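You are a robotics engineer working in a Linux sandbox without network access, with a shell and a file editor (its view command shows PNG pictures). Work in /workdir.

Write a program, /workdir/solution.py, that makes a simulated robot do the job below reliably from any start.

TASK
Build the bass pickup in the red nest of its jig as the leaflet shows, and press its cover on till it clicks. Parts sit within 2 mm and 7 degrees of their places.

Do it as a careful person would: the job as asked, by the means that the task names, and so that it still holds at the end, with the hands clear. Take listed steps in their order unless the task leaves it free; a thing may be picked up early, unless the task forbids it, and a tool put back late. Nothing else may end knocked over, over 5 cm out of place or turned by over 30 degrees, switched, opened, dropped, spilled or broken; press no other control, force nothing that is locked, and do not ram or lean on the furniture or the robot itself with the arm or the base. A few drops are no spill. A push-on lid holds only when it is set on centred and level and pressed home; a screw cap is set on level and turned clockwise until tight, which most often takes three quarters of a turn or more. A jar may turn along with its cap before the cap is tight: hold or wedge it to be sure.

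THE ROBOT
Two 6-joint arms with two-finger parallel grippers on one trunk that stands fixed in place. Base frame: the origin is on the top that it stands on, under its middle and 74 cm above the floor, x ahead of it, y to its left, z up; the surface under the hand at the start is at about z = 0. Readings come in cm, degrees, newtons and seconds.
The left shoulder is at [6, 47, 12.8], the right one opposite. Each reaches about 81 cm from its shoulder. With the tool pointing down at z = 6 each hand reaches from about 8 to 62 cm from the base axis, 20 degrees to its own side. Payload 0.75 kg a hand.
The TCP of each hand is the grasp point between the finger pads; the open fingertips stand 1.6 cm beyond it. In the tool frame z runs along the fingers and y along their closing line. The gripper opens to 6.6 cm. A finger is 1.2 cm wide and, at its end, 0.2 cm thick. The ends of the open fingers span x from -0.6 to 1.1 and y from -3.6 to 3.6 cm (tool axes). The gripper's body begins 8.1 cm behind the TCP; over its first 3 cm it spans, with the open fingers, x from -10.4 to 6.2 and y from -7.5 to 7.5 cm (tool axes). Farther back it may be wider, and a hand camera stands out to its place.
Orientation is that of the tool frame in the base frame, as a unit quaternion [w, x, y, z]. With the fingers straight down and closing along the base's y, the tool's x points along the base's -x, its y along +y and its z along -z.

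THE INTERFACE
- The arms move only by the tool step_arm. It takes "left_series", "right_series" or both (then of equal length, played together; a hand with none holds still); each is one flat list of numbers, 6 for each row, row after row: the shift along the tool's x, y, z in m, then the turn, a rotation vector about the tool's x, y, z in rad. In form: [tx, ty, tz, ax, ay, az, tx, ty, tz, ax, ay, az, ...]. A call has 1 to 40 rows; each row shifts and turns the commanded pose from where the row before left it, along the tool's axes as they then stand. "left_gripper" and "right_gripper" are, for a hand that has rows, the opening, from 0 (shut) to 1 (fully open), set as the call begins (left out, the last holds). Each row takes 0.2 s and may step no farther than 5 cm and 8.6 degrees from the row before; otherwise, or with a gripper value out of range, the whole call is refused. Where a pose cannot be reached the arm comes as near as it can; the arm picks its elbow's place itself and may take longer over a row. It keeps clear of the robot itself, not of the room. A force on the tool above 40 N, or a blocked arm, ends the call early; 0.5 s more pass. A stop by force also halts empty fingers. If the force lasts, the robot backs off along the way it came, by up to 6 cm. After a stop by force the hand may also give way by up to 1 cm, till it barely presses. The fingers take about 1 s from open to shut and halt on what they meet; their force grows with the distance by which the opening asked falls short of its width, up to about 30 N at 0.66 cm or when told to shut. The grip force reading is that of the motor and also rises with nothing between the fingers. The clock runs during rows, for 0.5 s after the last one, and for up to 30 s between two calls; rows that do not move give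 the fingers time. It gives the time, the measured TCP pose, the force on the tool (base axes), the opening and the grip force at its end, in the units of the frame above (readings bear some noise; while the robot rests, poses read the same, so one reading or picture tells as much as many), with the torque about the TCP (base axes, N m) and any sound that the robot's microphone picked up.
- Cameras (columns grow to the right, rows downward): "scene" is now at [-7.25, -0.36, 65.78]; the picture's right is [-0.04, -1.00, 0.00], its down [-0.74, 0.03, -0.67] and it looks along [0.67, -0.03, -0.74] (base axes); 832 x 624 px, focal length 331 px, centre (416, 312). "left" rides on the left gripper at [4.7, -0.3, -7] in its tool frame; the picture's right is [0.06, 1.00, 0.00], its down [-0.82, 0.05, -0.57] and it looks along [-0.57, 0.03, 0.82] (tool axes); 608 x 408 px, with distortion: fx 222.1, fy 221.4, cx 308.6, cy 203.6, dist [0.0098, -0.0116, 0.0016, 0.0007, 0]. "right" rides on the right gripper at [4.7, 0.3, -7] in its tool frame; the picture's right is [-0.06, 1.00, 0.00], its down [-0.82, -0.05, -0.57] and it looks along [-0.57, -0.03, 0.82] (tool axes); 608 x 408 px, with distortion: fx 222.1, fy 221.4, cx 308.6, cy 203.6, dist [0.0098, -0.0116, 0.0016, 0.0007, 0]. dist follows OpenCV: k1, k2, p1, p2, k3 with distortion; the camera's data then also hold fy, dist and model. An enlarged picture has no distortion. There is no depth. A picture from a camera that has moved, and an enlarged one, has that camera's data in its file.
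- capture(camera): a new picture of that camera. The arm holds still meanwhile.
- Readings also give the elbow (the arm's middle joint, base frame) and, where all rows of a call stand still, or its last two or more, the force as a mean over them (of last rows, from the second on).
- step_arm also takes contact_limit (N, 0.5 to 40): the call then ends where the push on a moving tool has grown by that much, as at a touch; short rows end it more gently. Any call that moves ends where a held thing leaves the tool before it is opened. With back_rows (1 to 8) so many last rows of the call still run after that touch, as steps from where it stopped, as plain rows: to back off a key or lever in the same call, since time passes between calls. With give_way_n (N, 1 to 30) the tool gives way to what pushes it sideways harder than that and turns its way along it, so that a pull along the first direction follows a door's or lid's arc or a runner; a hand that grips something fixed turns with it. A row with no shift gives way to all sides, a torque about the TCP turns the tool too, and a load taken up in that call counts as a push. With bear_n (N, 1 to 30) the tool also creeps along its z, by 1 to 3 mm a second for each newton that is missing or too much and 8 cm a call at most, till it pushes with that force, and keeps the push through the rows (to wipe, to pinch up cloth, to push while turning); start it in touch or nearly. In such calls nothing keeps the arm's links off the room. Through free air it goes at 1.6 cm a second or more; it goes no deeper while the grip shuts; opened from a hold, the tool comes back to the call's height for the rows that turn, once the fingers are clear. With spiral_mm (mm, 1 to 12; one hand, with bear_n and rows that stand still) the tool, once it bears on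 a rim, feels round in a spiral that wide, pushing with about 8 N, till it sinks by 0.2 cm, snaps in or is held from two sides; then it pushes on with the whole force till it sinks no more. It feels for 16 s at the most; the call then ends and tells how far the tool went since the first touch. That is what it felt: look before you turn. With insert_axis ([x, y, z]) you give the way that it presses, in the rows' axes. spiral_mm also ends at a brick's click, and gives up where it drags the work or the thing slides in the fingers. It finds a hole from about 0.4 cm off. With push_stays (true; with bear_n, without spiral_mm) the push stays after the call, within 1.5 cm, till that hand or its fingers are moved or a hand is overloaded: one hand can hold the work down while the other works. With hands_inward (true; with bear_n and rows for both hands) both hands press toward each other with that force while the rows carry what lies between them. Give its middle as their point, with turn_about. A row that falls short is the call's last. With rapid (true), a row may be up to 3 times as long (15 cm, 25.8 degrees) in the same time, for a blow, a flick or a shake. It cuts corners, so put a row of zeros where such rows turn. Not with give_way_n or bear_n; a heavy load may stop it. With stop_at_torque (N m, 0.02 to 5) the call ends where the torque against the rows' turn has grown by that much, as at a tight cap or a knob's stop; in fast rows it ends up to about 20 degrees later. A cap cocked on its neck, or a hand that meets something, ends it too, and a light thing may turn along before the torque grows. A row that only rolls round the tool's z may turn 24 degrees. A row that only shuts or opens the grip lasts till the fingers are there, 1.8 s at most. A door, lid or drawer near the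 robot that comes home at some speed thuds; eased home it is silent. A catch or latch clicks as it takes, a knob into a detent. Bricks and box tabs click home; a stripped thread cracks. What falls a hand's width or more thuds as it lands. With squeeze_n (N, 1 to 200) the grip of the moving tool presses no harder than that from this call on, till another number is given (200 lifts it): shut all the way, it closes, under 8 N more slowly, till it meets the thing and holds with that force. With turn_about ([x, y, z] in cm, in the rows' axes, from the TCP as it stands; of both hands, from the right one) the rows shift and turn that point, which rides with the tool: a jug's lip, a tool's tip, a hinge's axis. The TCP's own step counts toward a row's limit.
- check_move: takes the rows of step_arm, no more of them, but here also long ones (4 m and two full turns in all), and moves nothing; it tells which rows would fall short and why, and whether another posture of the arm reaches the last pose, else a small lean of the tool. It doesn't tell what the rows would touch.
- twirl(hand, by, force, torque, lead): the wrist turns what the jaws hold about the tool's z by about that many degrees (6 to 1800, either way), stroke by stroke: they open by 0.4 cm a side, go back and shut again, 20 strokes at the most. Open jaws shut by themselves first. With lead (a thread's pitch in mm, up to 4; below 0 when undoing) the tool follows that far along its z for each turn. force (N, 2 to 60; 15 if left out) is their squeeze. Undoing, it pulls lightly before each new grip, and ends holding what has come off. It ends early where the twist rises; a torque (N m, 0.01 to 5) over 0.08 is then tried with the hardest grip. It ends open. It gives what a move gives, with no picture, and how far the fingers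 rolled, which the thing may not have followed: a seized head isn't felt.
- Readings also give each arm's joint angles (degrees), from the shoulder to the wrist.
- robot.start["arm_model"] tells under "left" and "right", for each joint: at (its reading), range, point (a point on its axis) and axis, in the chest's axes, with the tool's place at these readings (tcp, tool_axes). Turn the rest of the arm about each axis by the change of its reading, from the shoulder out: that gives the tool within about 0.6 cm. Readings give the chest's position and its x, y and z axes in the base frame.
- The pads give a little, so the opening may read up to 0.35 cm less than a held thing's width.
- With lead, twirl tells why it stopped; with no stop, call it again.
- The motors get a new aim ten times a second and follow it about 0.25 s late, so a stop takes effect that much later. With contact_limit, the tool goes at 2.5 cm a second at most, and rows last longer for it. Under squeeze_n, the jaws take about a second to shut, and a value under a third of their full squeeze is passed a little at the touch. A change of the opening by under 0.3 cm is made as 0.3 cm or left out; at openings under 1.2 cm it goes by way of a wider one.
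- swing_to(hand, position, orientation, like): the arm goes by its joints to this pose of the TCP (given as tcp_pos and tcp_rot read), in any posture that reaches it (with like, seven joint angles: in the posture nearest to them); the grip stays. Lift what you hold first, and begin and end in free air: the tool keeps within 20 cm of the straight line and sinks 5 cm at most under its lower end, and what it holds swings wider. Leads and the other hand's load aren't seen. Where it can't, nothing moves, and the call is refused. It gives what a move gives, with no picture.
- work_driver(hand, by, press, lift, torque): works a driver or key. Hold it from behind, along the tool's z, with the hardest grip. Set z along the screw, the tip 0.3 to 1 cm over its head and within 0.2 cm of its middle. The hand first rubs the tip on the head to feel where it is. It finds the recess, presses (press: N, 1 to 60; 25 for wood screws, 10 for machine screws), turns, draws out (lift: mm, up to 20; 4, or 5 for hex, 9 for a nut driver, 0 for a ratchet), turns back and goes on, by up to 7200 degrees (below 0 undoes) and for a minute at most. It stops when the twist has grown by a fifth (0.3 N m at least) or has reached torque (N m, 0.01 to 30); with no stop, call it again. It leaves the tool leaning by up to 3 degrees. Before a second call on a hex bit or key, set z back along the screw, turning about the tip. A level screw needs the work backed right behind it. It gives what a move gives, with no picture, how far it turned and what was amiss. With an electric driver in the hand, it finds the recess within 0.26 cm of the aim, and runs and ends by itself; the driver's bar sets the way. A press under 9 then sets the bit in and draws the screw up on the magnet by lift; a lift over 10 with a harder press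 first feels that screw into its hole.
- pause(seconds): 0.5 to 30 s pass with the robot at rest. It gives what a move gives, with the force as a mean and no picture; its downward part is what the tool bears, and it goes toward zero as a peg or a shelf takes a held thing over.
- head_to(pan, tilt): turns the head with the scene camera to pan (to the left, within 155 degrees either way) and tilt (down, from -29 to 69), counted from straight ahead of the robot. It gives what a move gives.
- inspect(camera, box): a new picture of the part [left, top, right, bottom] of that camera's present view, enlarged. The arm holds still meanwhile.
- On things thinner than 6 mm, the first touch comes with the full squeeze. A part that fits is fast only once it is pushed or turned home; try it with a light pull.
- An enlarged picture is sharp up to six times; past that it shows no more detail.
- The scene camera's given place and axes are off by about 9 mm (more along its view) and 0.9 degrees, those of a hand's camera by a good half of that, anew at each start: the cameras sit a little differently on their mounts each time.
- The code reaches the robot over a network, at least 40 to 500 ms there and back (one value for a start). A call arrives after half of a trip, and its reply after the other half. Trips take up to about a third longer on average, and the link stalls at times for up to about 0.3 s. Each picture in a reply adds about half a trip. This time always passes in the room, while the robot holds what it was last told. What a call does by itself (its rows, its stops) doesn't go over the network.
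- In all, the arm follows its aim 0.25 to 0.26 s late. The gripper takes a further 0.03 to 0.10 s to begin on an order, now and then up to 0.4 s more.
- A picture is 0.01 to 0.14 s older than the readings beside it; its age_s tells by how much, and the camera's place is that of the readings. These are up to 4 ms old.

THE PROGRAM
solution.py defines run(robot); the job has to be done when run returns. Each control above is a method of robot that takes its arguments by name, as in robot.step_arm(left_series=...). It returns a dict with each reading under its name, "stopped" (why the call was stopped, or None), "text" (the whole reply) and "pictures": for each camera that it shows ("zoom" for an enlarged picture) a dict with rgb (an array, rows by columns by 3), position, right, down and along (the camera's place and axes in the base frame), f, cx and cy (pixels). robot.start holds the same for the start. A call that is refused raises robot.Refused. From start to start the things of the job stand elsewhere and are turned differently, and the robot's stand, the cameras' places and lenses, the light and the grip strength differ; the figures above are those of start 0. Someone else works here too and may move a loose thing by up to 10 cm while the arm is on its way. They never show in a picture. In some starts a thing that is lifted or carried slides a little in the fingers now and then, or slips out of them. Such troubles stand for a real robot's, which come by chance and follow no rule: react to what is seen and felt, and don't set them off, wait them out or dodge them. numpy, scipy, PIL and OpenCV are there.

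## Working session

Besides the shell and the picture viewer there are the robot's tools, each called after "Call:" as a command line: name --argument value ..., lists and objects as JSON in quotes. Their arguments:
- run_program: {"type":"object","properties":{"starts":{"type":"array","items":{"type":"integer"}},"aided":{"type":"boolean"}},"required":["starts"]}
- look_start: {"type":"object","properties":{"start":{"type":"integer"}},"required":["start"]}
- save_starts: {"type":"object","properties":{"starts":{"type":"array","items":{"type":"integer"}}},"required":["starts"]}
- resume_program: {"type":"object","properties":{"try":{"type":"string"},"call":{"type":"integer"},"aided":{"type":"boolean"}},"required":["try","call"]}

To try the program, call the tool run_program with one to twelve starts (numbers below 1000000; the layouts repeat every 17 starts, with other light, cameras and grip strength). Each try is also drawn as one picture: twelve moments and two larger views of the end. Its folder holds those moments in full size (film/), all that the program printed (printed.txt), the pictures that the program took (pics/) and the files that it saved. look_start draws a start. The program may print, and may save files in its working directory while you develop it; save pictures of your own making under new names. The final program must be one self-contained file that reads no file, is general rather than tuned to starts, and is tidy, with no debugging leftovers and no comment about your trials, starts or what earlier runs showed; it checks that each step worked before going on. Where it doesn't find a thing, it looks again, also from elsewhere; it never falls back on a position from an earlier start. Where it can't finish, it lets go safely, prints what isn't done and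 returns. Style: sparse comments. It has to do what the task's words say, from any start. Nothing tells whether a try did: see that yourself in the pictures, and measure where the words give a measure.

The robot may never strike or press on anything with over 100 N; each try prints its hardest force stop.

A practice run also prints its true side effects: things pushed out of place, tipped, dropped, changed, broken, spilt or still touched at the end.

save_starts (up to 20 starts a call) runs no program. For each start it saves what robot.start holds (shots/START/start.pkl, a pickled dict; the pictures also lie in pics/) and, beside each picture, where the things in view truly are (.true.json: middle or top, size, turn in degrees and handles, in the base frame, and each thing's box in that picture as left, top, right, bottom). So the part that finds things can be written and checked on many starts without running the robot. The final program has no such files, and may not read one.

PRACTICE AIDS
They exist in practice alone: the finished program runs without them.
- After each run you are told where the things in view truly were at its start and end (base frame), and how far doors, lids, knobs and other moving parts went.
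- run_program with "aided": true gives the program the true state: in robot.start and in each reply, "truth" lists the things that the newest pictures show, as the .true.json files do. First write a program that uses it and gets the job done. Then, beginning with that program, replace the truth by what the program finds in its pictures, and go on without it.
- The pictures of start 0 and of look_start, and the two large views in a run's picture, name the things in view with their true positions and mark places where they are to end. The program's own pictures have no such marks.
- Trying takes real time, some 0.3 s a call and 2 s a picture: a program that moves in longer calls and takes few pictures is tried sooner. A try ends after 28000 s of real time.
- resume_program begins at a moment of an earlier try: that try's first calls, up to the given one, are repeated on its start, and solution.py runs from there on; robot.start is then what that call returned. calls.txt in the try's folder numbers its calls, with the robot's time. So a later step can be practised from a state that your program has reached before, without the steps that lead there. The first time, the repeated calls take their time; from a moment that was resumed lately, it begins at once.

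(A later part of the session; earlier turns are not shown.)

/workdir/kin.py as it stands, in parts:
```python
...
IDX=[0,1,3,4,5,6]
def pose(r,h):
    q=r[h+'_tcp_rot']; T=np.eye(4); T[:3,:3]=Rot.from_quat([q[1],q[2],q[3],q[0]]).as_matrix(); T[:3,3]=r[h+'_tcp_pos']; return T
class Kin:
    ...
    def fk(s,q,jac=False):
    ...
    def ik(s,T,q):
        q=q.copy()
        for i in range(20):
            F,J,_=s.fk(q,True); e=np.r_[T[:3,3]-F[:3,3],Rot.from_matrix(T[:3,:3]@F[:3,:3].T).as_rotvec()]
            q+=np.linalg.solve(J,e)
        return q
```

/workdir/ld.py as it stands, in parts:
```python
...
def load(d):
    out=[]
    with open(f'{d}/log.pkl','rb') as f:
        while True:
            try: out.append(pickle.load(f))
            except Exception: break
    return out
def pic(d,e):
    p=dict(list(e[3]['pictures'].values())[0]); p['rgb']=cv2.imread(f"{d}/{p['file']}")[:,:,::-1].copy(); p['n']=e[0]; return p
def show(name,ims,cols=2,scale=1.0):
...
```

```bash
cd /workdir; cat src/dev.py src/exp_base.py src/e3.py; cat ld.py geo.py kin.py
```

```text
import pickle as _pickle, cv2 as _cv2
class Logged:
    """Development wrapper: records every call and picture."""
    def __init__(s, robot):
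        s._r = robot; s.start = robot.start; s.Refused = robot.Refused; s.log = []; s.n = 0; s.tag = ''
        s._f = open('log.pkl', 'wb'); s._put('start', {}, robot.start)
    def _put(s, name, k, r):
        q = {a: b for a, b in r.items() if a != 'pictures'}; q['pictures'] = {}
        for c, p in r.get('pictures', {}).items():
            q['pictures'][c] = {a: b for a, b in p.items() if a != 'rgb'}
            q['pictures'][c]['file'] = f'p{s.n:04d}_{c}.jpg'
            _cv2.imwrite(f'p{s.n:04d}_{c}.jpg', p['rgb'][:, :, ::-1], [1, 97, _cv2.IMWRITE_JPEG_SAMPLING_FACTOR, _cv2.IMWRITE_JPEG_SAMPLING_FACTOR_444])
            p['n'] = s.n
        _pickle.dump((s.n, name, k, q, s.tag), s._f); s._f.flush(); s.n += 1
    def note(s, name, data):
        _pickle.dump((s.n, 'note', name, data, s.tag), s._f); s._f.flush()
    def __getattr__(s, name):
        def call(**k):
            r = getattr(s._r, name)(**k); s._put(name, k, r); return r
        return call
import numpy as np
from scipy.spatial.transform import Rotation as Rot
def pose(r,h):
    q=r[h+'_tcp_rot']; T=np.eye(4); T[:3,:3]=Rot.from_quat([q[1],q[2],q[3],q[0]]).as_matrix(); T[:3,3]=r[h+'_tcp_pos']; return T
def down(yaw,p,tilt=0):
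    T=np.eye(4); T[:3,:3]=Rot.from_euler('z',yaw,degrees=True).as_matrix()@np.diag([-1,1,-1.])@Rot.from_euler('y',tilt,degrees=True).as_matrix(); T[:3,3]=p; return T
def rows(A,B,n):
    out=[];rv=Rot.from_matrix(A[:3,:3].T@B[:3,:3]).as_rotvec()/n; d=(B[:3,3]-A[:3,3])/n; R=A[:3,:3]
    for i in range(n):
        out+=list(R.T@d/100)+list(rv); R=R@Rot.from_rotvec(rv).as_matrix()
    return [float(x) for x in out]
class A0:
    def __init__(s,robot,h): s.r=robot; s.h=h; s.cmd=pose(robot.start,h)
    def go(s,*Ts,grip=None,still=1,**k):
        ser=[]
        for T in Ts:
            n=int(max(np.linalg.norm(T[:3,3]-s.cmd[:3,3])/3.5,Rot.from_matrix(s.cmd[:3,:3].T@T[:3,:3]).magnitude()/0.14))+1
            ser+=rows(s.cmd,T,n); s.cmd=T
        ser+=[0.]*6*still
        if grip is not None: k[s.h+'_gripper']=grip
        while len(ser)>240:
            s.r.step_arm(**{s.h+'_series':ser[:240]},**k); ser=ser[240:]
        return s.r.step_arm(**{s.h+'_series':ser},**k)
def proj(p,X):
    X=np.atleast_2d(X)-p['position']; z=X@p['along']
    return np.c_[p['cx']+p['f']*(X@p['right'])/z,p['cy']+p['f']*(X@p['down'])/z]
def run(robot):
    robot=Logged(robot); A={'left':A0(robot,'left'),'right':A0(robot,'right')}
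    rng=np.random.default_rng(int(abs(robot.start['left_tcp_pos'][0])*100))
    park={'left':down(0,[28,50,24]),'right':down(0,[22,-50,24])}
    for h in A: A[h].go(park[h])
    robot.head_to(pan=0,tilt=60); r=robot.capture(camera='scene'); p=r['pictures']['scene']
    rgb=p['rgb'].astype(int); m=(rgb[...,0]>rgb[...,1]*1.9)&(rgb[...,0]>rgb[...,2]*1.9)&(rgb[...,1]<rgb[...,2]*1.35)&(rgb[...,0]>100)
    n,lab,st,cen=_cv2.connectedComponentsWithStats(m.astype(np.uint8)); k=1+st[1:,4].argmax(); u,v=cen[k]
    d=p['along']+p['right']*(u-416)/p['f']+p['down']*(v-312)/p['f']; J=p['position']+d*(1.4-p['position'][2])/d[2]
    robot.tag='scene'
    def zs(P,w):
        u,v=proj(p,P)[0]; robot.inspect(camera='scene',box=[int(u-w),int(v-w*.75),int(u+w),int(v+w*.75)])
    zs(J,70); K=J+[-7,-21.5,0]; zs(K,90)
    T=[('jig',J),('rack',K)]+[(t['name'].split()[-1],np.array(t['centre'])) for t in r['truth'] if t['name'] in('pickup base plate','pickup cover','wound coil') and t['tilt']==0]
    for h,sg in (('left',1),('right',-1)):
        a=A[h]; robot.tag='fingers'
        a.go(down(0,[22,30*sg,14]))
        for g in (0.5,0.15,1):
            a.go(a.cmd,grip=g,still=6); robot.inspect(camera=h,box=[194,130,424,284])
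        for name,P in T:
            dxy=P[:2]-[6,47*sg]; dist=np.linalg.norm(dxy); az=np.degrees(np.arctan2(dxy[1],dxy[0]))
            if dist>64 or P[0]>45 or np.linalg.norm(P[:2])<16: continue
            for i in range(9 if name in('jig','rack') else 4):
                yaw=az+rng.uniform(-130,130); hh=rng.uniform(8,15) if name in('jig','rack') else rng.uniform(7,10)
                out=max(0,(dist-54)*3)+(rng.uniform(-10,20) if i%3==2 else 0)
                if dist>54: out=max(out,(dist-54)*3)
                M=down(yaw,P); ax=np.array([np.sin(np.radians(az)),-np.cos(np.radians(az)),0])
                M[:3,:3]=Rot.from_rotvec(ax*np.radians(out)).as_matrix()@M[:3,:3]
                M[:3,3]=P-M[:3,:3]@np.array([0.5,0,hh])
                if M[2,3]<8: M[2,3]=8
                robot.tag=name
                mid=down(az,(M[:3,3]+a.cmd[:3,3])/2+[0,0,2])
                a.go(mid,M,still=3)
                robot.inspect(camera=h,box=[124,0,484,242])
        a.go(down(0,[22,30*sg,20]),park[h])
import pickle,cv2,numpy as np,glob
np.set_printoptions(precision=2,suppress=True,linewidth=200)
def load(d):
    out=[]
    with open(f'{d}/log.pkl','rb') as f:
        while True:
            try: out.append(pickle.load(f))
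            except Exception: break
    return out
def pic(d,e):
    p=dict(list(e[3]['pictures'].values())[0]); p['rgb']=cv2.imread(f"{d}/{p['file']}")[:,:,::-1].copy(); p['n']=e[0]; return p
def show(name,ims,cols=2,scale=1.0):
    ims=[cv2.resize(i,None,fx=scale,fy=scale,interpolation=cv2.INTER_AREA) if scale!=1 else i for i in ims]
    h=max(i.shape[0] for i in ims); w=max(i.shape[1] for i in ims); rows=(len(ims)+cols-1)//cols
    W=np.zeros((h*rows,w*cols,3),np.uint8)
    for k,i in enumerate(ims):
        if i.ndim==2: i=np.dstack([i]*3)
        W[(k//cols)*h:(k//cols)*h+i.shape[0],(k%cols)*w:(k%cols)*w+i.shape[1]]=i
    cv2.imwrite(f'/workdir/v/{name}.png',W[:,:,::-1])
exec(open('/workdir/src/a_geom.py').read()+open('/workdir/src/b_shape.py').read()+open('/workdir/src/c_models.py').read()+open('/workdir/src/d_vision.py').read())
from ld import *
def cam_of(p): 
    R=np.c_[p['right'],p['down'],p['along']]; U,_,V=np.linalg.svd(R); return pose(p['position'],U@V)
def draw(view,pieces,T,others=(),up=1.0,im=None,col=(0,255,0)):
    if im is None: im=cv2.resize(view.rgb,None,fx=up,fy=up,interpolation=cv2.INTER_CUBIC)
    placed=[(s,T@U) for s,U in pieces]
    for k,(s,W) in enumerate(placed):
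        i=visible(view,s,W,[*others,*placed[:k],*placed[k+1:]])
        for u in (view.project(carry(W,s.P[i]))+0.5)*up-0.5:
            cv2.circle(im,(int(round(u[0]*16)),int(round(u[1]*16))),12,col,-1,cv2.LINE_AA,4)
    return im
def m_jig(g):
    s=Shape('jig',15.2,9.6,1.9,0.3)
    s.block(Outline(g['L'],g['W'],g['r']),0,g['h'],foot=0.3)
    for x in (-1,1):
        for y in (-1,1): s.edge(circle(g['sr'],x*g['sx'],y*g['sy']),g['sz'],0.5)
    outer=Outline(g['ol'],g['ow']); inner=Outline(g['il'],g['iw'])
    ends=lambda p:np.abs(p[:,0])>2.35
    s.fill(outer,g['top']); s.fill(inner,g['fl'],0.025); s.fill(Outline(2*g['gap'],7),g['h'],0.025); s.fill(Outline(2*g['gap']+0.2,g['fw']),g['fl'])
    s.edge(outer,g['top'],keep=ends); s.edge(outer,g['h'],wall=g['top']-g['h'],keep=ends)
    s.edge(inner,g['top'],keep=ends); s.edge(inner,g['fl'],0.5,wall=g['top']-g['fl'],keep=ends)
    mid=lambda p:np.abs(p[:,0])<2.0
    s.edge(Outline(8,g['fw']),g['fl'],keep=mid); s.edge(Outline(8,g['fw']),g['h'],wall=g['fl']-g['h'],keep=mid)
    for x in (-1,1):
        for y in (-1,1):
            s.add(np.array([[x*g['gap'],y*v,g['top']] for v in (2.82,2.88,2.94)]),[0,1,0],1)
    s.uprights(outer,g['h'],g['top'])
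    return s
G_jig=dict(L=14.8,W=9.1,r=0.8,h=0.8,sx=6.35,sy=3.58,sr=0.33,sz=0.85,ol=10.25,ow=6.05,il=9.65,iw=5.45,top=1.6,fl=1.1,gap=2.2,fw=5.45)
def m_base(g):
    s=Shape('base',9.5,5.3,1.9)
    s.block(Outline(g['L'],g['W'],g['r']),0,g['h1'],foot=0.01)
    s.block(Outline(g['L2'],g['W2'],g['r2']),g['h1'],g['h2'],foot=0.5)
    s.pocket(Outline(g['ml'],g['mw']),g['fl'],g['h2'],foot=0.5)
    for y in (-1,1):
        s.pocket(Outline(g['sl'],g['sw'],0,0,y*g['sy']),g['fl'],g['h2'],foot=0.5)
        for x in (-1,1):
            pin=circle(g['pr'],x*g['px'],y*g['py']); s.fill(pin,1.85); s.uprights(pin,g['h2'],1.6,1.0)
            s.edge(circle(g['tr'],x*g['px'],y*g['py']),g['ph'],0.3)
    return s
G_base=dict(L=9.5,W=5.3,r=1.0,h1=0.2,L2=9.0,W2=4.8,r2=0.8,h2=0.55,ml=6.7,mw=1.3,fl=0.25,sl=6.1,sw=0.6,sy=2.0,pr=0.15,px=3.9,py=1.2,ph=1.9,tr=0.07)
def m_coil(g):
    s=Shape('coil',8.8,2.3,1.2)
    s.block(Outline(g['L'],g['W'],g['W']/2),0,g['h'],foot=0.5)
    for x in (-1.5,-.5,.5,1.5): s.pocket(circle(g['hr'],x*g['p']),0,g['h'],foot=0)
    for x in (-1,1): s.pocket(circle(g['sr'],x*g['sx']),0,g['h'],foot=0)
    return s
G_coil=dict(L=8.8,W=2.3,h=1.2,hr=0.53,p=1.9,sr=0.19,sx=3.9)
def m_cover(g):
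    s=Shape('cover',9.5,5.3,2.3)
    o=Outline(g['L'],g['W'],g['r']); s.block(o,0,g['h'],foot=0.5); s.uprights(o,0,g['h'])
    for x in (-1.5,-.5,.5,1.5):
        for y in (-1,1): s.pocket(circle(g['hr'],x*g['p'],y*g['y']),g['t'],g['h'],foot=0.7)
    return s
G_cover=dict(L=9.5,W=5.3,r=1.0,h=2.3,hr=0.55,p=1.9,y=1.2,t=2.13)
def m_bar(g):
    s=Shape('bar',g['L']+.01,g['W']+.01,g['h'],0.15); o=Outline(g['L'],g['W']); s.block(o,0,g['h'],foot=0.7); s.uprights(o,0,g['h']); return s
def m_rack(g):
    s=Shape('rack',19,11,2.5,0.3)
    s.block(Outline(g['L'],g['W'],g['r']),0,g['h'],foot=0.5)
    for x in (-1.5,-.5,.5,1.5):
        for y in (-1,1): s.edge(circle(g['hr'],x*g['p'],y*g['y']),g['h'])
    return s
I4=np.eye(4)
def handview(d,e):
    p=pic(d,e); v=View(p,cam_of(p))
    dark=(cv2.GaussianBlur(v.rgb.max(2),(0,0),1.5)<62).astype(np.uint8)
    n,lab=cv2.connectedComponents(dark); m=np.isin(lab,[k for k in np.unique(lab[-1]) if k])
    v.free=~cv2.dilate(m.astype(np.uint8),np.ones((11,11),np.uint8)).astype(bool); return v
def bundle(model,G,obs,free,iters=4,verbose=True):
    """obs: list of [view,T]"""
    G=dict(G)
    for it in range(iters):
        s=model(G); alt={k:model({**G,k:G[k]+1e-5}) for k in free}
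        H=np.eye(len(free))*1; b=np.zeros(len(free)); sc=[]
        for o in obs:
            v,T=o; f=refine(v,[(s,I4)],T,T,spread(3,3,10,10),reaches=(4,3,2,2) if it<2 else (2,2)); o[1]=T=f.T; sc.append(f.score)
            i=visible(v,s,T); P,uv,n=edge_pixels(v,s,T,i); off,dis=nearest_edges(v,uv,n,4 if it<2 else 2.5)
            w=s.weight[i]*dis/(1+(off/(1.5 if it<2 else 0.7))**2)
            Jp=np.array([((v.project(carry(nudge(T,np.eye(6)[k]*1e-5),s.P[i]))-uv)*n).sum(1)/1e-5 for k in range(6)]).T
            Jg=np.array([((v.project(carry(T,alt[k].P[i]))-uv)*n).sum(1)/1e-5 if len(alt[k].P)==len(s.P) else 0*off for k in free]).T
            A=(Jp*w[:,None]).T@Jp+1e-6*np.eye(6); B=(Jp*w[:,None]).T@Jg; C=(Jg*w[:,None]).T@Jg
            H+=C-B.T@np.linalg.solve(A,B); b+=Jg.T@(w*off)-B.T@np.linalg.solve(A,Jp.T@(w*off))
        dlt=np.linalg.solve(H,b)
        for k,x in zip(free,dlt): G[k]+=x
    if verbose: print({k:round(float(x),3) for k,x in G.items()}); print('scores',np.round(sc,2))
    return G
import numpy as np, pickle
from scipy.spatial.transform import Rotation as Rot
IDX=[0,1,3,4,5,6]
def pose(r,h):
    q=r[h+'_tcp_rot']; T=np.eye(4); T[:3,:3]=Rot.from_quat([q[1],q[2],q[3],q[0]]).as_matrix(); T[:3,3]=r[h+'_tcp_pos']; return T
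class Kin:
    def __init__(s,start,h):
        m=start['arm_model'][h]
        s.q0=np.radians(np.array(m['at'])[IDX]); s.p=np.array(m['point'])[IDX]+[0,0,12.8]
        s.a=np.array(m['axis'])[IDX]; s.a/=np.linalg.norm(s.a,axis=1)[:,None]
        s.T0=np.eye(4); s.T0[:3,:3]=Rot.from_matrix(np.array(m['tool_axes']).T).as_matrix(); s.T0[:3,3]=np.array(m['tcp'])+[0,0,12.8]
    def fk(s,q,jac=False):
        T=np.eye(4); A=[];P=[]
        for i in range(6):
            A.append(T[:3,:3]@s.a[i]); P.append(T[:3,:3]@s.p[i]+T[:3,3])
            E=np.eye(4); E[:3,:3]=Rot.from_rotvec(s.a[i]*(q[i]-s.q0[i])).as_matrix(); E[:3,3]=s.p[i]-E[:3,:3]@s.p[i]; T=T@E
        T=T@s.T0
        if not jac: return T
        A=np.array(A);P=np.array(P)
        return T,np.vstack([np.cross(A,T[:3,3]-P).T,A.T]),P
    def ik(s,T,q):
        q=q.copy()
        for i in range(20):
            F,J,_=s.fk(q,True); e=np.r_[T[:3,3]-F[:3,3],Rot.from_matrix(T[:3,:3]@F[:3,:3].T).as_rotvec()]
            q+=np.linalg.solve(J,e)
        return q
```

View /workdir/start0/pics/000_scene.png

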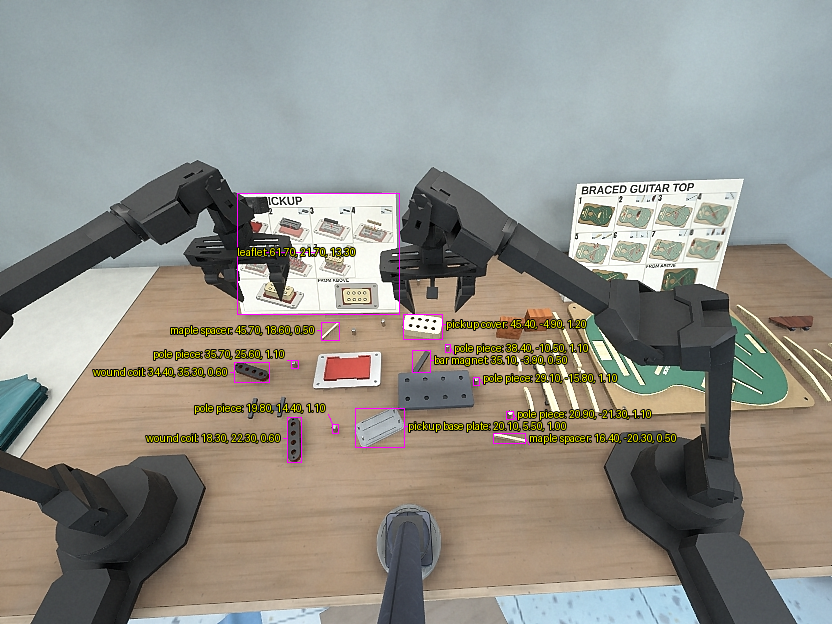

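```bash
cd /workdir; ls runs runs/004_start17 | head -60; ls v; cat t5.py; python3 -c "
import json,glob
for f in sorted(glob.glob('shots/0/pics/*scene*.true.json')): print(open(f).read()[:1500])
"
```

```text
runs:
002_start0
003_start0
004_start1
004_start16
004_start17
004_start2
004_start5
005_start0
006_start12
006_start6
006_start7

runs/004_start17:
calls.txt
film
film.png
log.pkl
p0000_left.jpg
p0000_right.jpg
p0000_scene.jpg
p0004_scene.jpg
p0005_zoom.jpg
p0006_zoom.jpg
p0007_zoom.jpg
p0008_zoom.jpg
p0009_zoom.jpg
p0010_zoom.jpg
pics
printed.txt
solution.py
a.png
b.png
m0.png
m1.png
m2.png
from geo import *
from kin import Kin
from scipy.optimize import least_squares
TIP=pose((0,0,1.6),np.diag([1.,-1,-1]))
out=pickle.load(open('cal.pkl','rb')); fing=pickle.load(open('fing.pkl','rb'))
MN={'left':pose([4.7,-0.3,-7],rot([-0.4907,-0.4611,1.4598])),'right':pose([4.7,0.3,-7],rot([-0.469,-0.4978,1.5748]))}
def torque(K,q):
    T,J,P=K.fk(q,True); A=J[3:].T
    pts=[(1,0.8,(P[1]+P[2])/2),(2,0.7,P[2]*.6+P[4]*.4),(5,0.9,P[4]+T[:3,2]*9),(5,0.1,carry(T,[4.7,0,-7]))]
    tau=np.zeros(6)
    for j,m,c in pts:
        for i in range(j+1): tau[i]+=A[i]@np.cross(c-P[i],[0,0,-9.81*m])/100
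    return tau
fi=0
for d,(st,rec) in out.items():
    for h in ('left','right'):
        K=Kin(st,h); F=fing[fi]; fi+=1
        R=[r for r in rec if r['h']==h and r['score']>0.75]
        for r in R:
            r['T_read']=r['cam']@inv(MN[h]); r['qq']=K.ik(r['T_read'],r['q']); r['tau']=torque(K,r['qq']); r['obj']=inv(r['cam'])@r['T']
        keys=sorted({r['key'] for r in R})
        for mode in ('off','off+sag'):
            def res(x,show=False):
                o=[]; M=nudge(MN[h],x[6:12]*[1,1,1,DEG,DEG,DEG])
                for r in R:
                    dq=x[:6]*DEG+(x[12:18]*DEG*r['tau'] if 'sag' in mode else 0)
                    W=K.fk(r['qq']+dq)@M@r['obj']; k=18+4*keys.index(r['key'])
                    T0=[a for a in R if a['key']==r['key']][0]['T0']
                    g=gap(W,nudge(T0,np.r_[x[k:k+3],0,0,x[k+3]*DEG])); g[3:]/=DEG
                    if show: r['g']=g
                    o.append(g/[.04,.04,.04,.2,.2,.1])
                pr=[x[:6]/4,x[6:9]/.6,x[9:12]/.6,x[12:18]/[1,1,1,10,10,10]]
                for i,k in enumerate(keys): pr.append(x[18+4*i:22+4*i]/([3,3,.3 if k=='rack' else .15,2] if k in('jig','rack') else [.04,.04,.04,.3]))
                return np.concatenate(o+pr)
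            s=least_squares(res,np.zeros(18+4*len(keys)),loss='soft_l1'); res(s.x,True); g=np.array([r['g'] for r in R])
            print(d[-7:],h,mode,len(R),'off',s.x[:6],'sag',s.x[12:18],'rms',np.sqrt((g**2).mean(0)))
            if 'sag' in mode:
                M=nudge(MN[h],s.x[6:12]*[1,1,1,DEG,DEG,DEG]); tip=M@inv(MN[h])@TIP@F
                print('     mount',s.x[6:12],'tip in tool',tip[:3,3],np.degrees(rotvec(tip@inv(TIP))),'z of',{k[:4]:round(float(s.x[20+4*i]),2) for i,k in enumerate(keys) if k in('jig','rack')})
                if d.endswith('t6') and h=='left':
                    for r in R: print('        ',r['key'][:4],np.degrees(r['qq']).round(0),r['tau'][1:],r['g'])
{"time_s": 0.0, "things": [{"name": "pickup base plate", "centre": [20.1, 5.5, 1.0], "size": [9.5, 5.3, 1.9], "yaw": -66.0, "tilt": 0, "foot_top_z": [0.0, 1.9], "box": [355, 408, 404, 447]}, {"name": "bar magnet", "centre": [35.1, -3.9, 0.5], "size": [6.6, 1.2, 0.9], "yaw": -31.0, "tilt": 0, "foot_top_z": [0.0, 0.9], "box": [412, 350, 430, 372]}, {"name": "maple spacer", "centre": [45.7, 18.6, 0.5], "size": [6.0, 0.5, 0.9], "yaw": 144.0, "tilt": 0, "foot_top_z": [0.0, 0.9], "box": [321, 322, 339, 340]}, {"name": "wound coil", "centre": [18.3, 22.3, 0.6], "size": [8.8, 2.3, 1.2], "yaw": -168.0, "tilt": 0, "foot_top_z": [0.0, 1.2], "box": [287, 417, 301, 462]}, {"name": "maple spacer", "centre": [16.4, -20.3, 0.5], "size": [6.0, 0.5, 0.9], "yaw": 75.0, "tilt": 0, "foot_top_z": [0.0, 0.9], "box": [493, 433, 525, 443]}, {"name": "wound coil", "centre": [34.4, 35.3, 0.6], "size": [8.8, 2.3, 1.2], "yaw": -112.0, "tilt": 0, "foot_top_z": [0.0, 1.2], "box": [234, 362, 269, 382]}, {"name": "pole piece", "centre": [47.1, 5.1, 1.1], "size": [1.0, 0.9, 2.1], "yaw": -54.0, "tilt": 0, "foot_top_z": [0.0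, 2.1]}, {"name": "pole piece", "centre": [20.9, -21.3, 1.1], "size": [1.0, 0.9, 2.1], "yaw": 67.0, "tilt": 0, "foot_top_z": [0.0, 2.1], "box": [506, 411, 513, 419]}, {"name": "pole piece", "centre": [38.4, -10.5, 1.1], "size": [1.0, 0.9, 2.1], "yaw": -39.0, "tilt": 0, "foot_top_z": [0.0, 2.1], "box": [445, 344, 450, 352]}, {"name": "pole piece", "centre": [29.1, -15.8, 1.1], "size": [1.0, 0
```

```bash
cd /workdir; python3 -c "
import json,glob,numpy as np
for s in range(17):
    f=sorted(glob.glob(f'shots/{s}/pics/*scene*.true.json'))[0]; T=json.load(open(f))['things']
    o=[]
    for t in T:
        n=t['name'].split()[-1]
        if n=='leaflet': continue
        c=t['centre']; x=f'{n[:2]}({c[0]:.0f},{c[1]:.0f}'
        if n!='piece': x+=f',{t[\"yaw\"]:.0f}'
        if t['tilt']: x+=f' T{t[\"tilt\"]}'
        if t['foot_top_z'][0]>0.15: x+=f' z{t[\"foot_top_z\"][0]}'
        o.append(x+')')
    print(s,' '.join(sorted(o)).replace('pi(','('))
"
python3 -c "
from ld import *
d='runs/004_start1'; L=load(d)
ims=[pic(d,e)['rgb'] for e in L if e[1]=='inspect']
show('a',[ims[k] for k in (0,2,4,1,3,5)] if 0 else ims,3,0.75)
for e in L: print(e[0],e[1],{k:v for k,v in e[2].items() if 'series' not in k})
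"
```

```text
0 co(18,22,-168) co(34,35,-112) co(45,-5,-103) ma(35,-4,-31) (20,14) (21,-21) (29,-16) (36,26) (38,-10) (45,12) (47,5) (62,-5) pl(20,6,-66) sp(16,-20,75) sp(46,19,144)
1 bl(42,-41,-10) co(34,26,65) co(46,-14,-90) co(8,1,-80) ma(37,13,142) (15,-0) (16,-16) (22,4) (24,-10) (30,-13) (30,-34) (45,-3) (48,-22) pl(39,7,140 T10) sp(14,-10,-34) sp(37,-26,-18)
2 bl(42,-36,-10) co(33,24,159) co(42,-17,-58) co(45,4,128) ma(23,10,123) (14,-7) (17,-22) (20,-10) (30,-29) (31,-8) (36,13) (37,-9) (38,4 z0.8) pl(20,21,-108 T10) sp(22,0,-72) sp(23,-14,88)
3 bl(42,-36,-10) co(15,2,56) co(33,24,55) co(47,-18,-86) ma(27,-0,-95) (11,-6) (18,-24) (20,-7) (34,-16) (37,-16) (37,-25) (41,-9) (46,-9) pl(10,18,-102) sp(22,3,-78) sp(43,-1,52)
4 co(19,6,-180) co(37,45,-31) co(42,14,-66) ma(14,16,-84) (18,-13) (21,0) (26,-20) (29,37) (32,7 z0.8) (38,-3) (42,-20) (48,-10) pl(24,19,-1) sp(36,-17,82) sp(38,23,23)
5 bl(44,-44,0) co(15,-28,51) co(32,28,-45) co(35,20,174) ma(20,14,-146) (14,1) (18,-7) (22,-6) (26,2) (28,6 T90) (42,14) (43,8) (46,-6) pl(19,30,-34) sp(16,-14,-5) sp(28,-30,-87)
6 co(11,-2,169) co(15,-20,-41) co(40,-5,71) ma(18,10,96) (22,10) (23,7) (28,-33) (34,-11) (35,14) (36,17) (40,-15) (48,1) pl(16,22,170) sp(42,11,-99) sp(50,-27,46)
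7 bl(42,-26,-10) co(40,33,-78) co(43,22,-41) co(44,-2,-91) ma(32,31,152) (16,9) (17,-3) (21,16) (35,-19) (36,-4) (43,-20) (49,-13) pl(17,22,-167) sp(17,-11,134) sp(23,8,44)
8 br(24,-26,0) co(14,-10,135) co(16,3,75) co(34,41,-147) ma(19,42,69) (19,11) (26,10) (33,-3) (34,23) (38,-15) (40,4) (44,-5) (56,-14) pl(18,20,172) sp(39,20,-18) sp(44,30,-73)
9 co(12,-5,131) co(40,21,159) co(42,-21,-109) ma(46,12,66) (14,-13) (21,-22) (22,4) (29,-32) (33,-14) (35,8) (43,-7) (46,-8) pl(25,20,0 T10) sp(22,-4,85) sp(39,-31,78)
10 bl(42,-41,-10) co(21,-12,-83) co(37,-28,-56) co(41,8,-95) ma(24,-1,92) (12,5) (18,6) (29,-32) (36,8) (42,-0) (42,-12 T90) (46,-6) (47,9) pl(13,15,-85) sp(40,-14,-107) sp(8,-11,147)
11 bl(42,-36,-10) co(34,16,-105) co(40,11,-92) co(42,-5,-106) ma(24,1,146) (21,-15) (30,6 z0.8) (33,-30) (34,-3 z0.8) (42,-20) (44,6) (45,-14) (45,13) pl(21,13,-36) sp(26,-6,8) sp(33,-15,-76)
12 co(38,-18,-70) co(40,27,4) co(45,16,-105) ma(12,4,56) (17,-23) (27,-26) (29,28) (36,-10) (42,6) (46,-15) (49,-2) (52,-24) pl(21,4,-65) sp(17,-10,-113) sp(48,5,109)
13 co(35,25,81) co(40,5,91) co(6,-19,159) ma(39,-12,-101) (23,-2) (26,-6) (33,-15) (33,14) (36,-10) (41,18) (44,-1) (44,-14) pl(7,10,-23) sp(16,-11,-26) sp(45,-5,-178)
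14 co(34,30,-99) co(40,14,-165) co(53,-22,164) ma(27,6,-109) (11,-20) (12,-8) (16,0) (20,7) (24,13) (29,-6) (29,24) (33,-10) pl(42,-1,-71 T7) sp(30,-29,41) sp(43,-14,-48)
15 bl(42,-36,-10) co(14,-25,-127) co(33,34,-141) co(43,25,-136) ma(44,-2,-91) (15,-15) (22,-31) (29,17) (30,-27) (33,-18) (33,14) (37,-11) (38,10 z0.8) pl(19,7,-13) sp(38,-34,95) sp(43,-16,-44)
16 bl(42,-26,-10) co(15,7,59) co(46,1,-98) co(47,36,-117) ma(28,30,162 T2) (21,9) (26,2) (35,-6) (35,6 z0.8) (42,20) (43,-15) (44,10) (48,24) pl(24,20,-159) sp(34,-20,-60) sp(34,25,81)
0 start {}
1 step_arm {}
2 step_arm {}
3 head_to {'pan': 0, 'tilt': 60}
4 capture {'camera': 'scene'}
5 inspect {'camera': 'scene', 'box': [100, 148, 329, 320]}
6 inspect {'camera': 'scene', 'box': [281, 148, 511, 320]}
7 inspect {'camera': 'scene', 'box': [463, 148, 693, 320]}
8 inspect {'camera': 'scene', 'box': [100, 291, 329, 463]}
9 inspect {'camera': 'scene', 'box': [281, 291, 511, 463]}
10 inspect {'camera': 'scene', 'box': [463, 291, 693, 463]}
```

View /workdir/v/a.png

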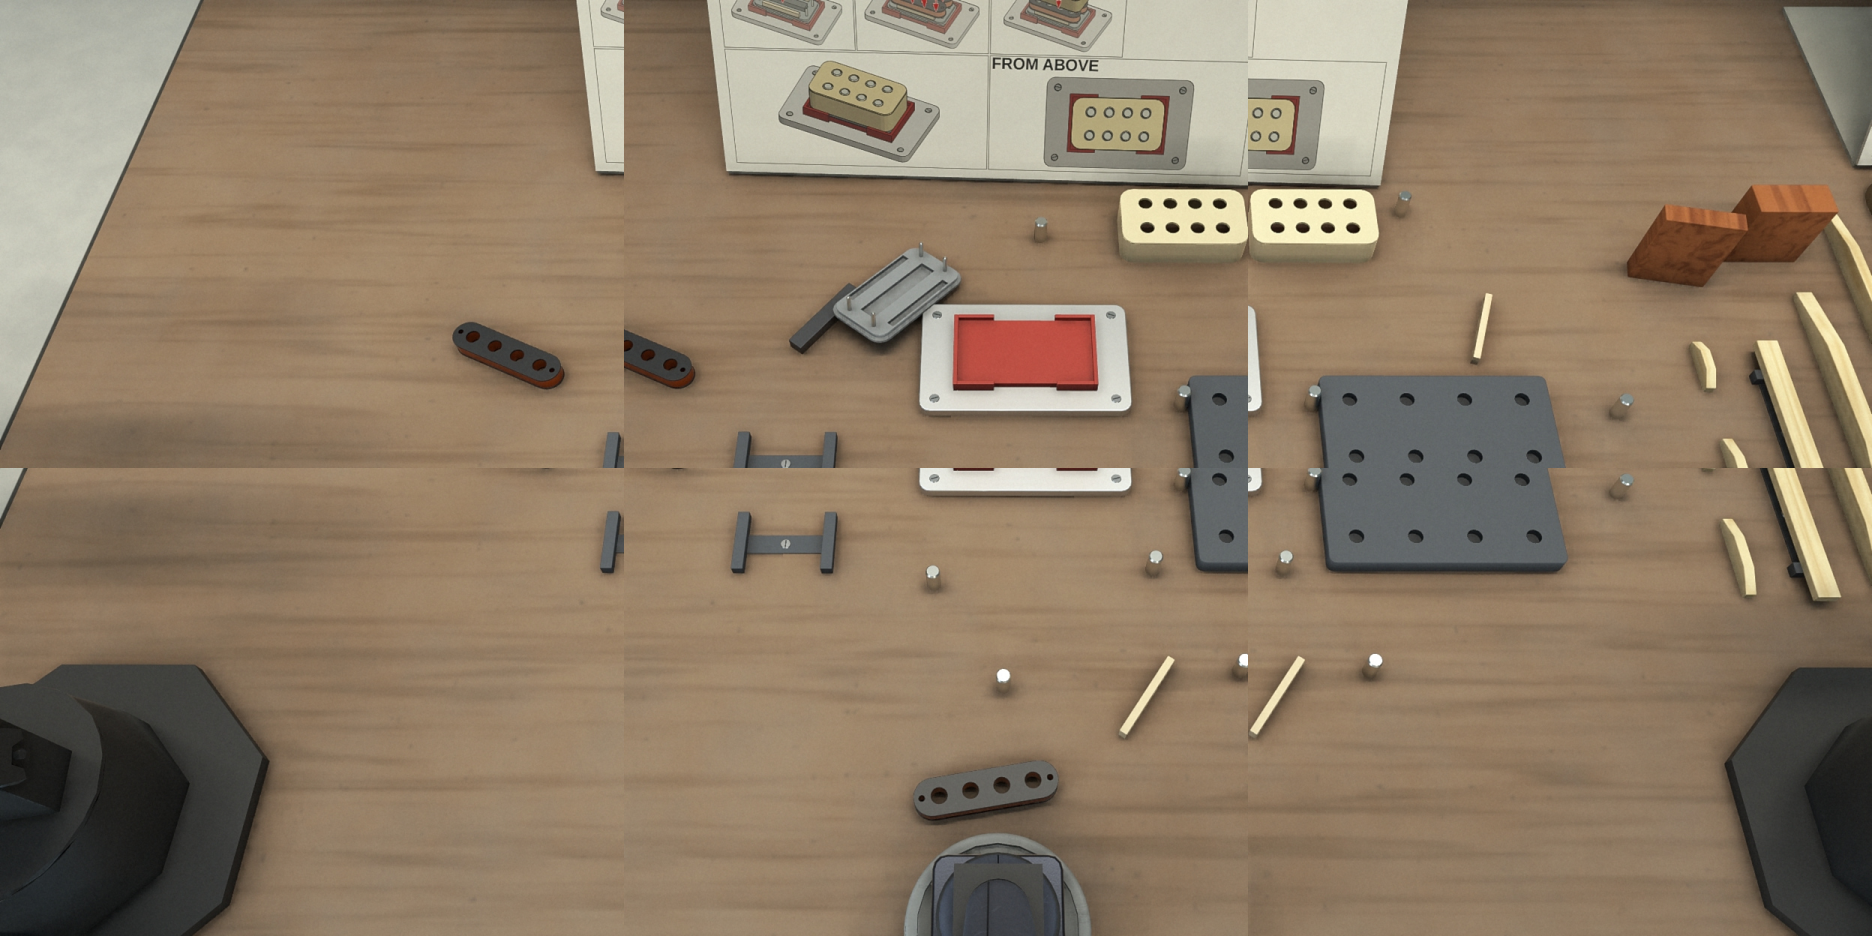

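```bash
cd /workdir; python3 -c "
from ld import *
from kin import *
d='runs/006_start6'; L=load(d)
st=L[0][3]
for k,v in st.items():
    if k not in('pictures','truth','text'): print(k,v)
print(L[1][3]['text']); print(L[1][3].keys())
for h in ('left','right'):
    K=Kin(st,h); E=[]
    for e in L:
        if e[1]=='step_arm':
            r=e[3]; q=np.radians(np.array(r[h+'_joint angles'])[IDX]); T=pose(r,h); E.append(np.degrees(K.ik(T,q)-q))
    print(h,np.mean(E,0),np.std(E,0))
print(L[5][3][ 'left_tcp_pos'],L[5][3]['left_tcp_rot'],L[5][3]['left_joint angles'])
print([ (k,v) for k,v in list(L[8][3]['pictures'].values())[0].items()])
"
cat runs/006_start7/calls.txt | sed -n 30,38p | cut -c1-200
```

```text
stopped None
time 0.0
left_tcp_pos [34.5, 23.76, 23.86]
left_tcp_rot [-0.004, 0.0, 1.0, 0.003]
left_ft_force [-0.5, -0.3, -0.1]
left_ft_torque [-0.02, -0.04, 0.01]
left_width 6.61
left_grasp_force 0.0
left_joint angles [39.2, 2.0, 0.0, 85.5, 0.0, 93.1, 39.2]
left_elbow [11.4, 42.59, 42.59]
right_tcp_pos [26.97, -10.74, 26.72]
right_tcp_rot [-0.003, 0.0, 1.0, -0.006]
right_ft_force [-0.8, -1.0, 0.7]
right_ft_torque [0.0, 0.01, 0.01]
right_width 6.61
right_grasp_force 0.1
right_joint angles [60.0, 13.5, 0.0, 64.7, 0.0, 102.6, 59.9]
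right_elbow [12.4, -35.91, 40.6]
chest position [0.0, -0.0, 12.79]
chest axes [[1.0, 0.0, 0.0], [0.0, 1.0, 0.0], [0.0, 0.0, 1.0]]
head pan, tilt [-2.1, 61.0]
arm_model {'left': {'at': [39.23, 2.04, 0.0, 85.53, -0.03, 93.06, 39.17], 'range': [[-175.0, 175.0], [-104.0, 70.0], [0.0, 0.0], [2.0, 178.0], [-175.0, 175.0], [-105.0, 126.0], [-175.0, 175.0]], 'point': [[6.0, 47.0, -4.8], [6.0, 47.0, 0.0], [6.0, 47.0, 0.0], [11.44, 42.56, 29.77], [26.91, 29.92, 30.62], [34.65, 23.6, 31.05], [34.57, 23.68, 20.57]], 'axis': [[0.0, 0.0, -1.0], [0.6325, 0.7746, 0.0], [0.0, 0.0, 0.0], [0.6325, 0.7746, 0.0], [-0.7739, 0.6319, -0.0424], [0.6325, 0.7746, 0.0006], [0.0081, -0.0074, 0.9999]], 'slides': [False, False, False, False, False, False, False], 'tcp': [34.5, 23.75, 11.07], 'tool_axes': [[-1.0, 0.0003, 0.0073], [0.0003, 1.0, 0.0074], [-0.0073, 0.0074, -0.9999]]}, 'right': {'at': [59.96, 13.51, 0.0, 64.73, -0.01, 102.55, 59.86], 'range': [[-175.0, 175.0], [-104.0, 70.0], [0.0, 0.0], [2.0, 178.0], [-175.0, 175.0], [-105.0, 126.0], [-175.0, 175.0]], 'point': [[6.0, -47.0, -4.8], [6.0, -47.0, 0.0], [6.0, -47.0, 0.0], [12.41, -35.92, 27.78], [22.21, -18.97, 31.86], [27.11, -10.49, 33.89], [27.04, -10.62, 23.42]], 'axis': [[0.0, 0.0, 1.0], [-0.8657, 0.5006, 0.0], [0.0, 0.0, 0.0], [-0.8657, 0.5006, 0.0], [0.4901, 0.8475, 0.2037], [-0.8656, 0.5007, -0.0002], [-0.0069, -0.0121, -0.9999]], 'slides': [False, False, False, False, False, False, False], 'tcp': [26.98, -10.74, 13.92], 'tool_axes': [[-1.0, -0.0008, 0.0061], [-0.0009, 0.9999, -0.0121], [-0.0061, -0.0121, -0.9999]]}}
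time: 2.5
left_tcp_pos: [28.33, 50.04, 24.13]
left_tcp_rot: [-0.002, 0.0, 1.0, -0.003]
left_ft_force: [5.8, 0.5, 2.8]
left_ft_torque: [0.08, -0.2, 0.02]
left_width: 6.61
left_grasp_force: 0.1
left_joint angles: [-8.1, -25.1, 0.0, 112.0, 0.4, 93.4, -8.1]
left_elbow: [-1.31, 46.0, 42.49]
right_tcp_pos: [26.97, -10.74, 26.72]
right_tcp_rot: [-0.003, -0.001, 1.0, -0.006]
right_ft_force: [0.6, -0.3, -0.1]
right_ft_torque: [0.05, 0.01, -0.02]
right_width: 6.61
right_grasp_force: 0.0
right_joint angles: [60.0, 13.5, 0.0, 64.7, 0.0, 102.6, 59.9]
right_elbow: [12.4, -35.91, 40.6]
left joints allow a turn about the tool's z of: [160.0, -180.0]
chest position: [0.0, -0.0, 12.79]
chest axes: [[1.0, 0.0, 0.0], [0.0, 1.0, 0.0], [0.0, 0.0, 1.0]]
head pan, tilt: [-2.1, 61.0]
dict_keys(['stopped', 'text', 'time', 'left_tcp_pos', 'left_tcp_rot', 'left_ft_force', 'left_ft_torque', 'left_width', 'left_grasp_force', 'left_joint angles', 'left_elbow', 'right_tcp_pos', 'right_tcp_rot', 'right_ft_force', 'right_ft_torque', 'right_width', 'right_grasp_force', 'right_joint angles', 'right_elbow', "left joints allow a turn about the tool's z of", 'chest position', 'chest axes', 'head pan, tilt', 'truth', 'pictures'])
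left [-0.09  0.01 -0.03  0.02  0.   -0.08] [0.26 0.11 0.21 0.06 0.12 0.26]
right [ 0.   -0.01  0.01  0.01 -0.01  0.04] [0.05 0.04 0.05 0.06 0.06 0.08]
30 70.9 s step_arm
31 71.1 s inspect
32 77.5 s step_arm
33 77.8 s inspect
34 82.5 s step_arm
35 82.8 s inspect
36 86.0 s step_arm
37 86.3 s inspect
38 89.0 s step_armTraceback (most recent call last):
  File "<string>", line 15, in <module>
    print(L[5][3][ 'left_tcp_pos'],L[5][3]['left_tcp_rot'],L[5][3]['left_joint angles'])
          ~~~~~~~^^^^^^^^^^^^^^^^^
KeyError: 'left_tcp_pos'
```

```bash
cd /workdir; python3 -c "
from ld import *
ims=[cv2.imread(sorted(glob.glob(f'shots/{s}/pics/*scene.png'))[0])[150:600,130:730,::-1] for s in range(1,17)]
show('a',ims,4,0.75)"
```

```text
(no output)
```

View /workdir/v/a.png

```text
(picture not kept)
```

```bash
cd /workdir; cat > t6.py <<'E'
from ld import *
from kin import *
from scipy.optimize import least_squares
np.set_printoptions(precision=3)
d='runs/006_start6'; L=load(d); st=L[0][3]
print([{k:v for k,v in list(e[3]['pictures'].values())[0].items()} for e in L if e[1]=='inspect'][3])
for h in ('left','right'):
    K=Kin(st,h); E=[]
    for e in L:
        if e[1]=='step_arm' and h+'_series' in e[2]:
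            r=e[3]; q0=np.radians(np.array(r[h+'_joint angles'])[IDX]); T=pose(r,h)
            def res(q):
                F,J,P=K.fk(q,True)
                return np.r_[(F[:3,3]-T[:3,3])/.01,(P[2]-r[h+'_elbow'])/.01,np.degrees(q-q0)/.04,np.degrees(Rot.from_matrix(F[:3,:3]@T[:3,:3].T).as_rotvec())/.04]
            s=least_squares(res,q0); E.append(s.fun*np.r_[[.01]*6,[.04]*9])
    print(h,np.mean(E,0),'\n',np.std(E,0),'\n',np.median(np.abs(E),0))
E
python3 t6.py
```

```text
{'position': array([17.25, 29.82, 21.17]), 'right': array([-0.061,  0.998, -0.007]), 'down': array([0.809, 0.054, 0.585]), 'along': array([ 0.584,  0.03 , -0.811]), 'f': 587.7, 'cx': 303.2, 'cy': 196.1, 'age_s': 0.046, 'file': 'p0011_zoom.jpg'}
left [-0.    -0.001  0.001  0.005  0.    -0.005 -0.003 -0.007  0.012 -0.004  0.004 -0.     0.001  0.002  0.002] 
 [0.007 0.01  0.007 0.026 0.026 0.028 0.033 0.043 0.04  0.034 0.023 0.031 0.049 0.032 0.027] 
 [0.005 0.008 0.005 0.013 0.017 0.024 0.028 0.028 0.028 0.027 0.016 0.016 0.04  0.025 0.015]
right [ 0.001  0.001 -0.     0.004 -0.003 -0.003 -0.002  0.011 -0.003 -0.    -0.002  0.005 -0.009  0.009  0.005] 
 [0.007 0.008 0.008 0.029 0.023 0.03  0.032 0.032 0.029 0.034 0.03  0.017 0.036 0.03  0.019] 
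 [0.005 0.005 0.004 0.024 0.016 0.027 0.025 0.029 0.014 0.02  0.016 0.012 0.026 0.021 0.014]
```

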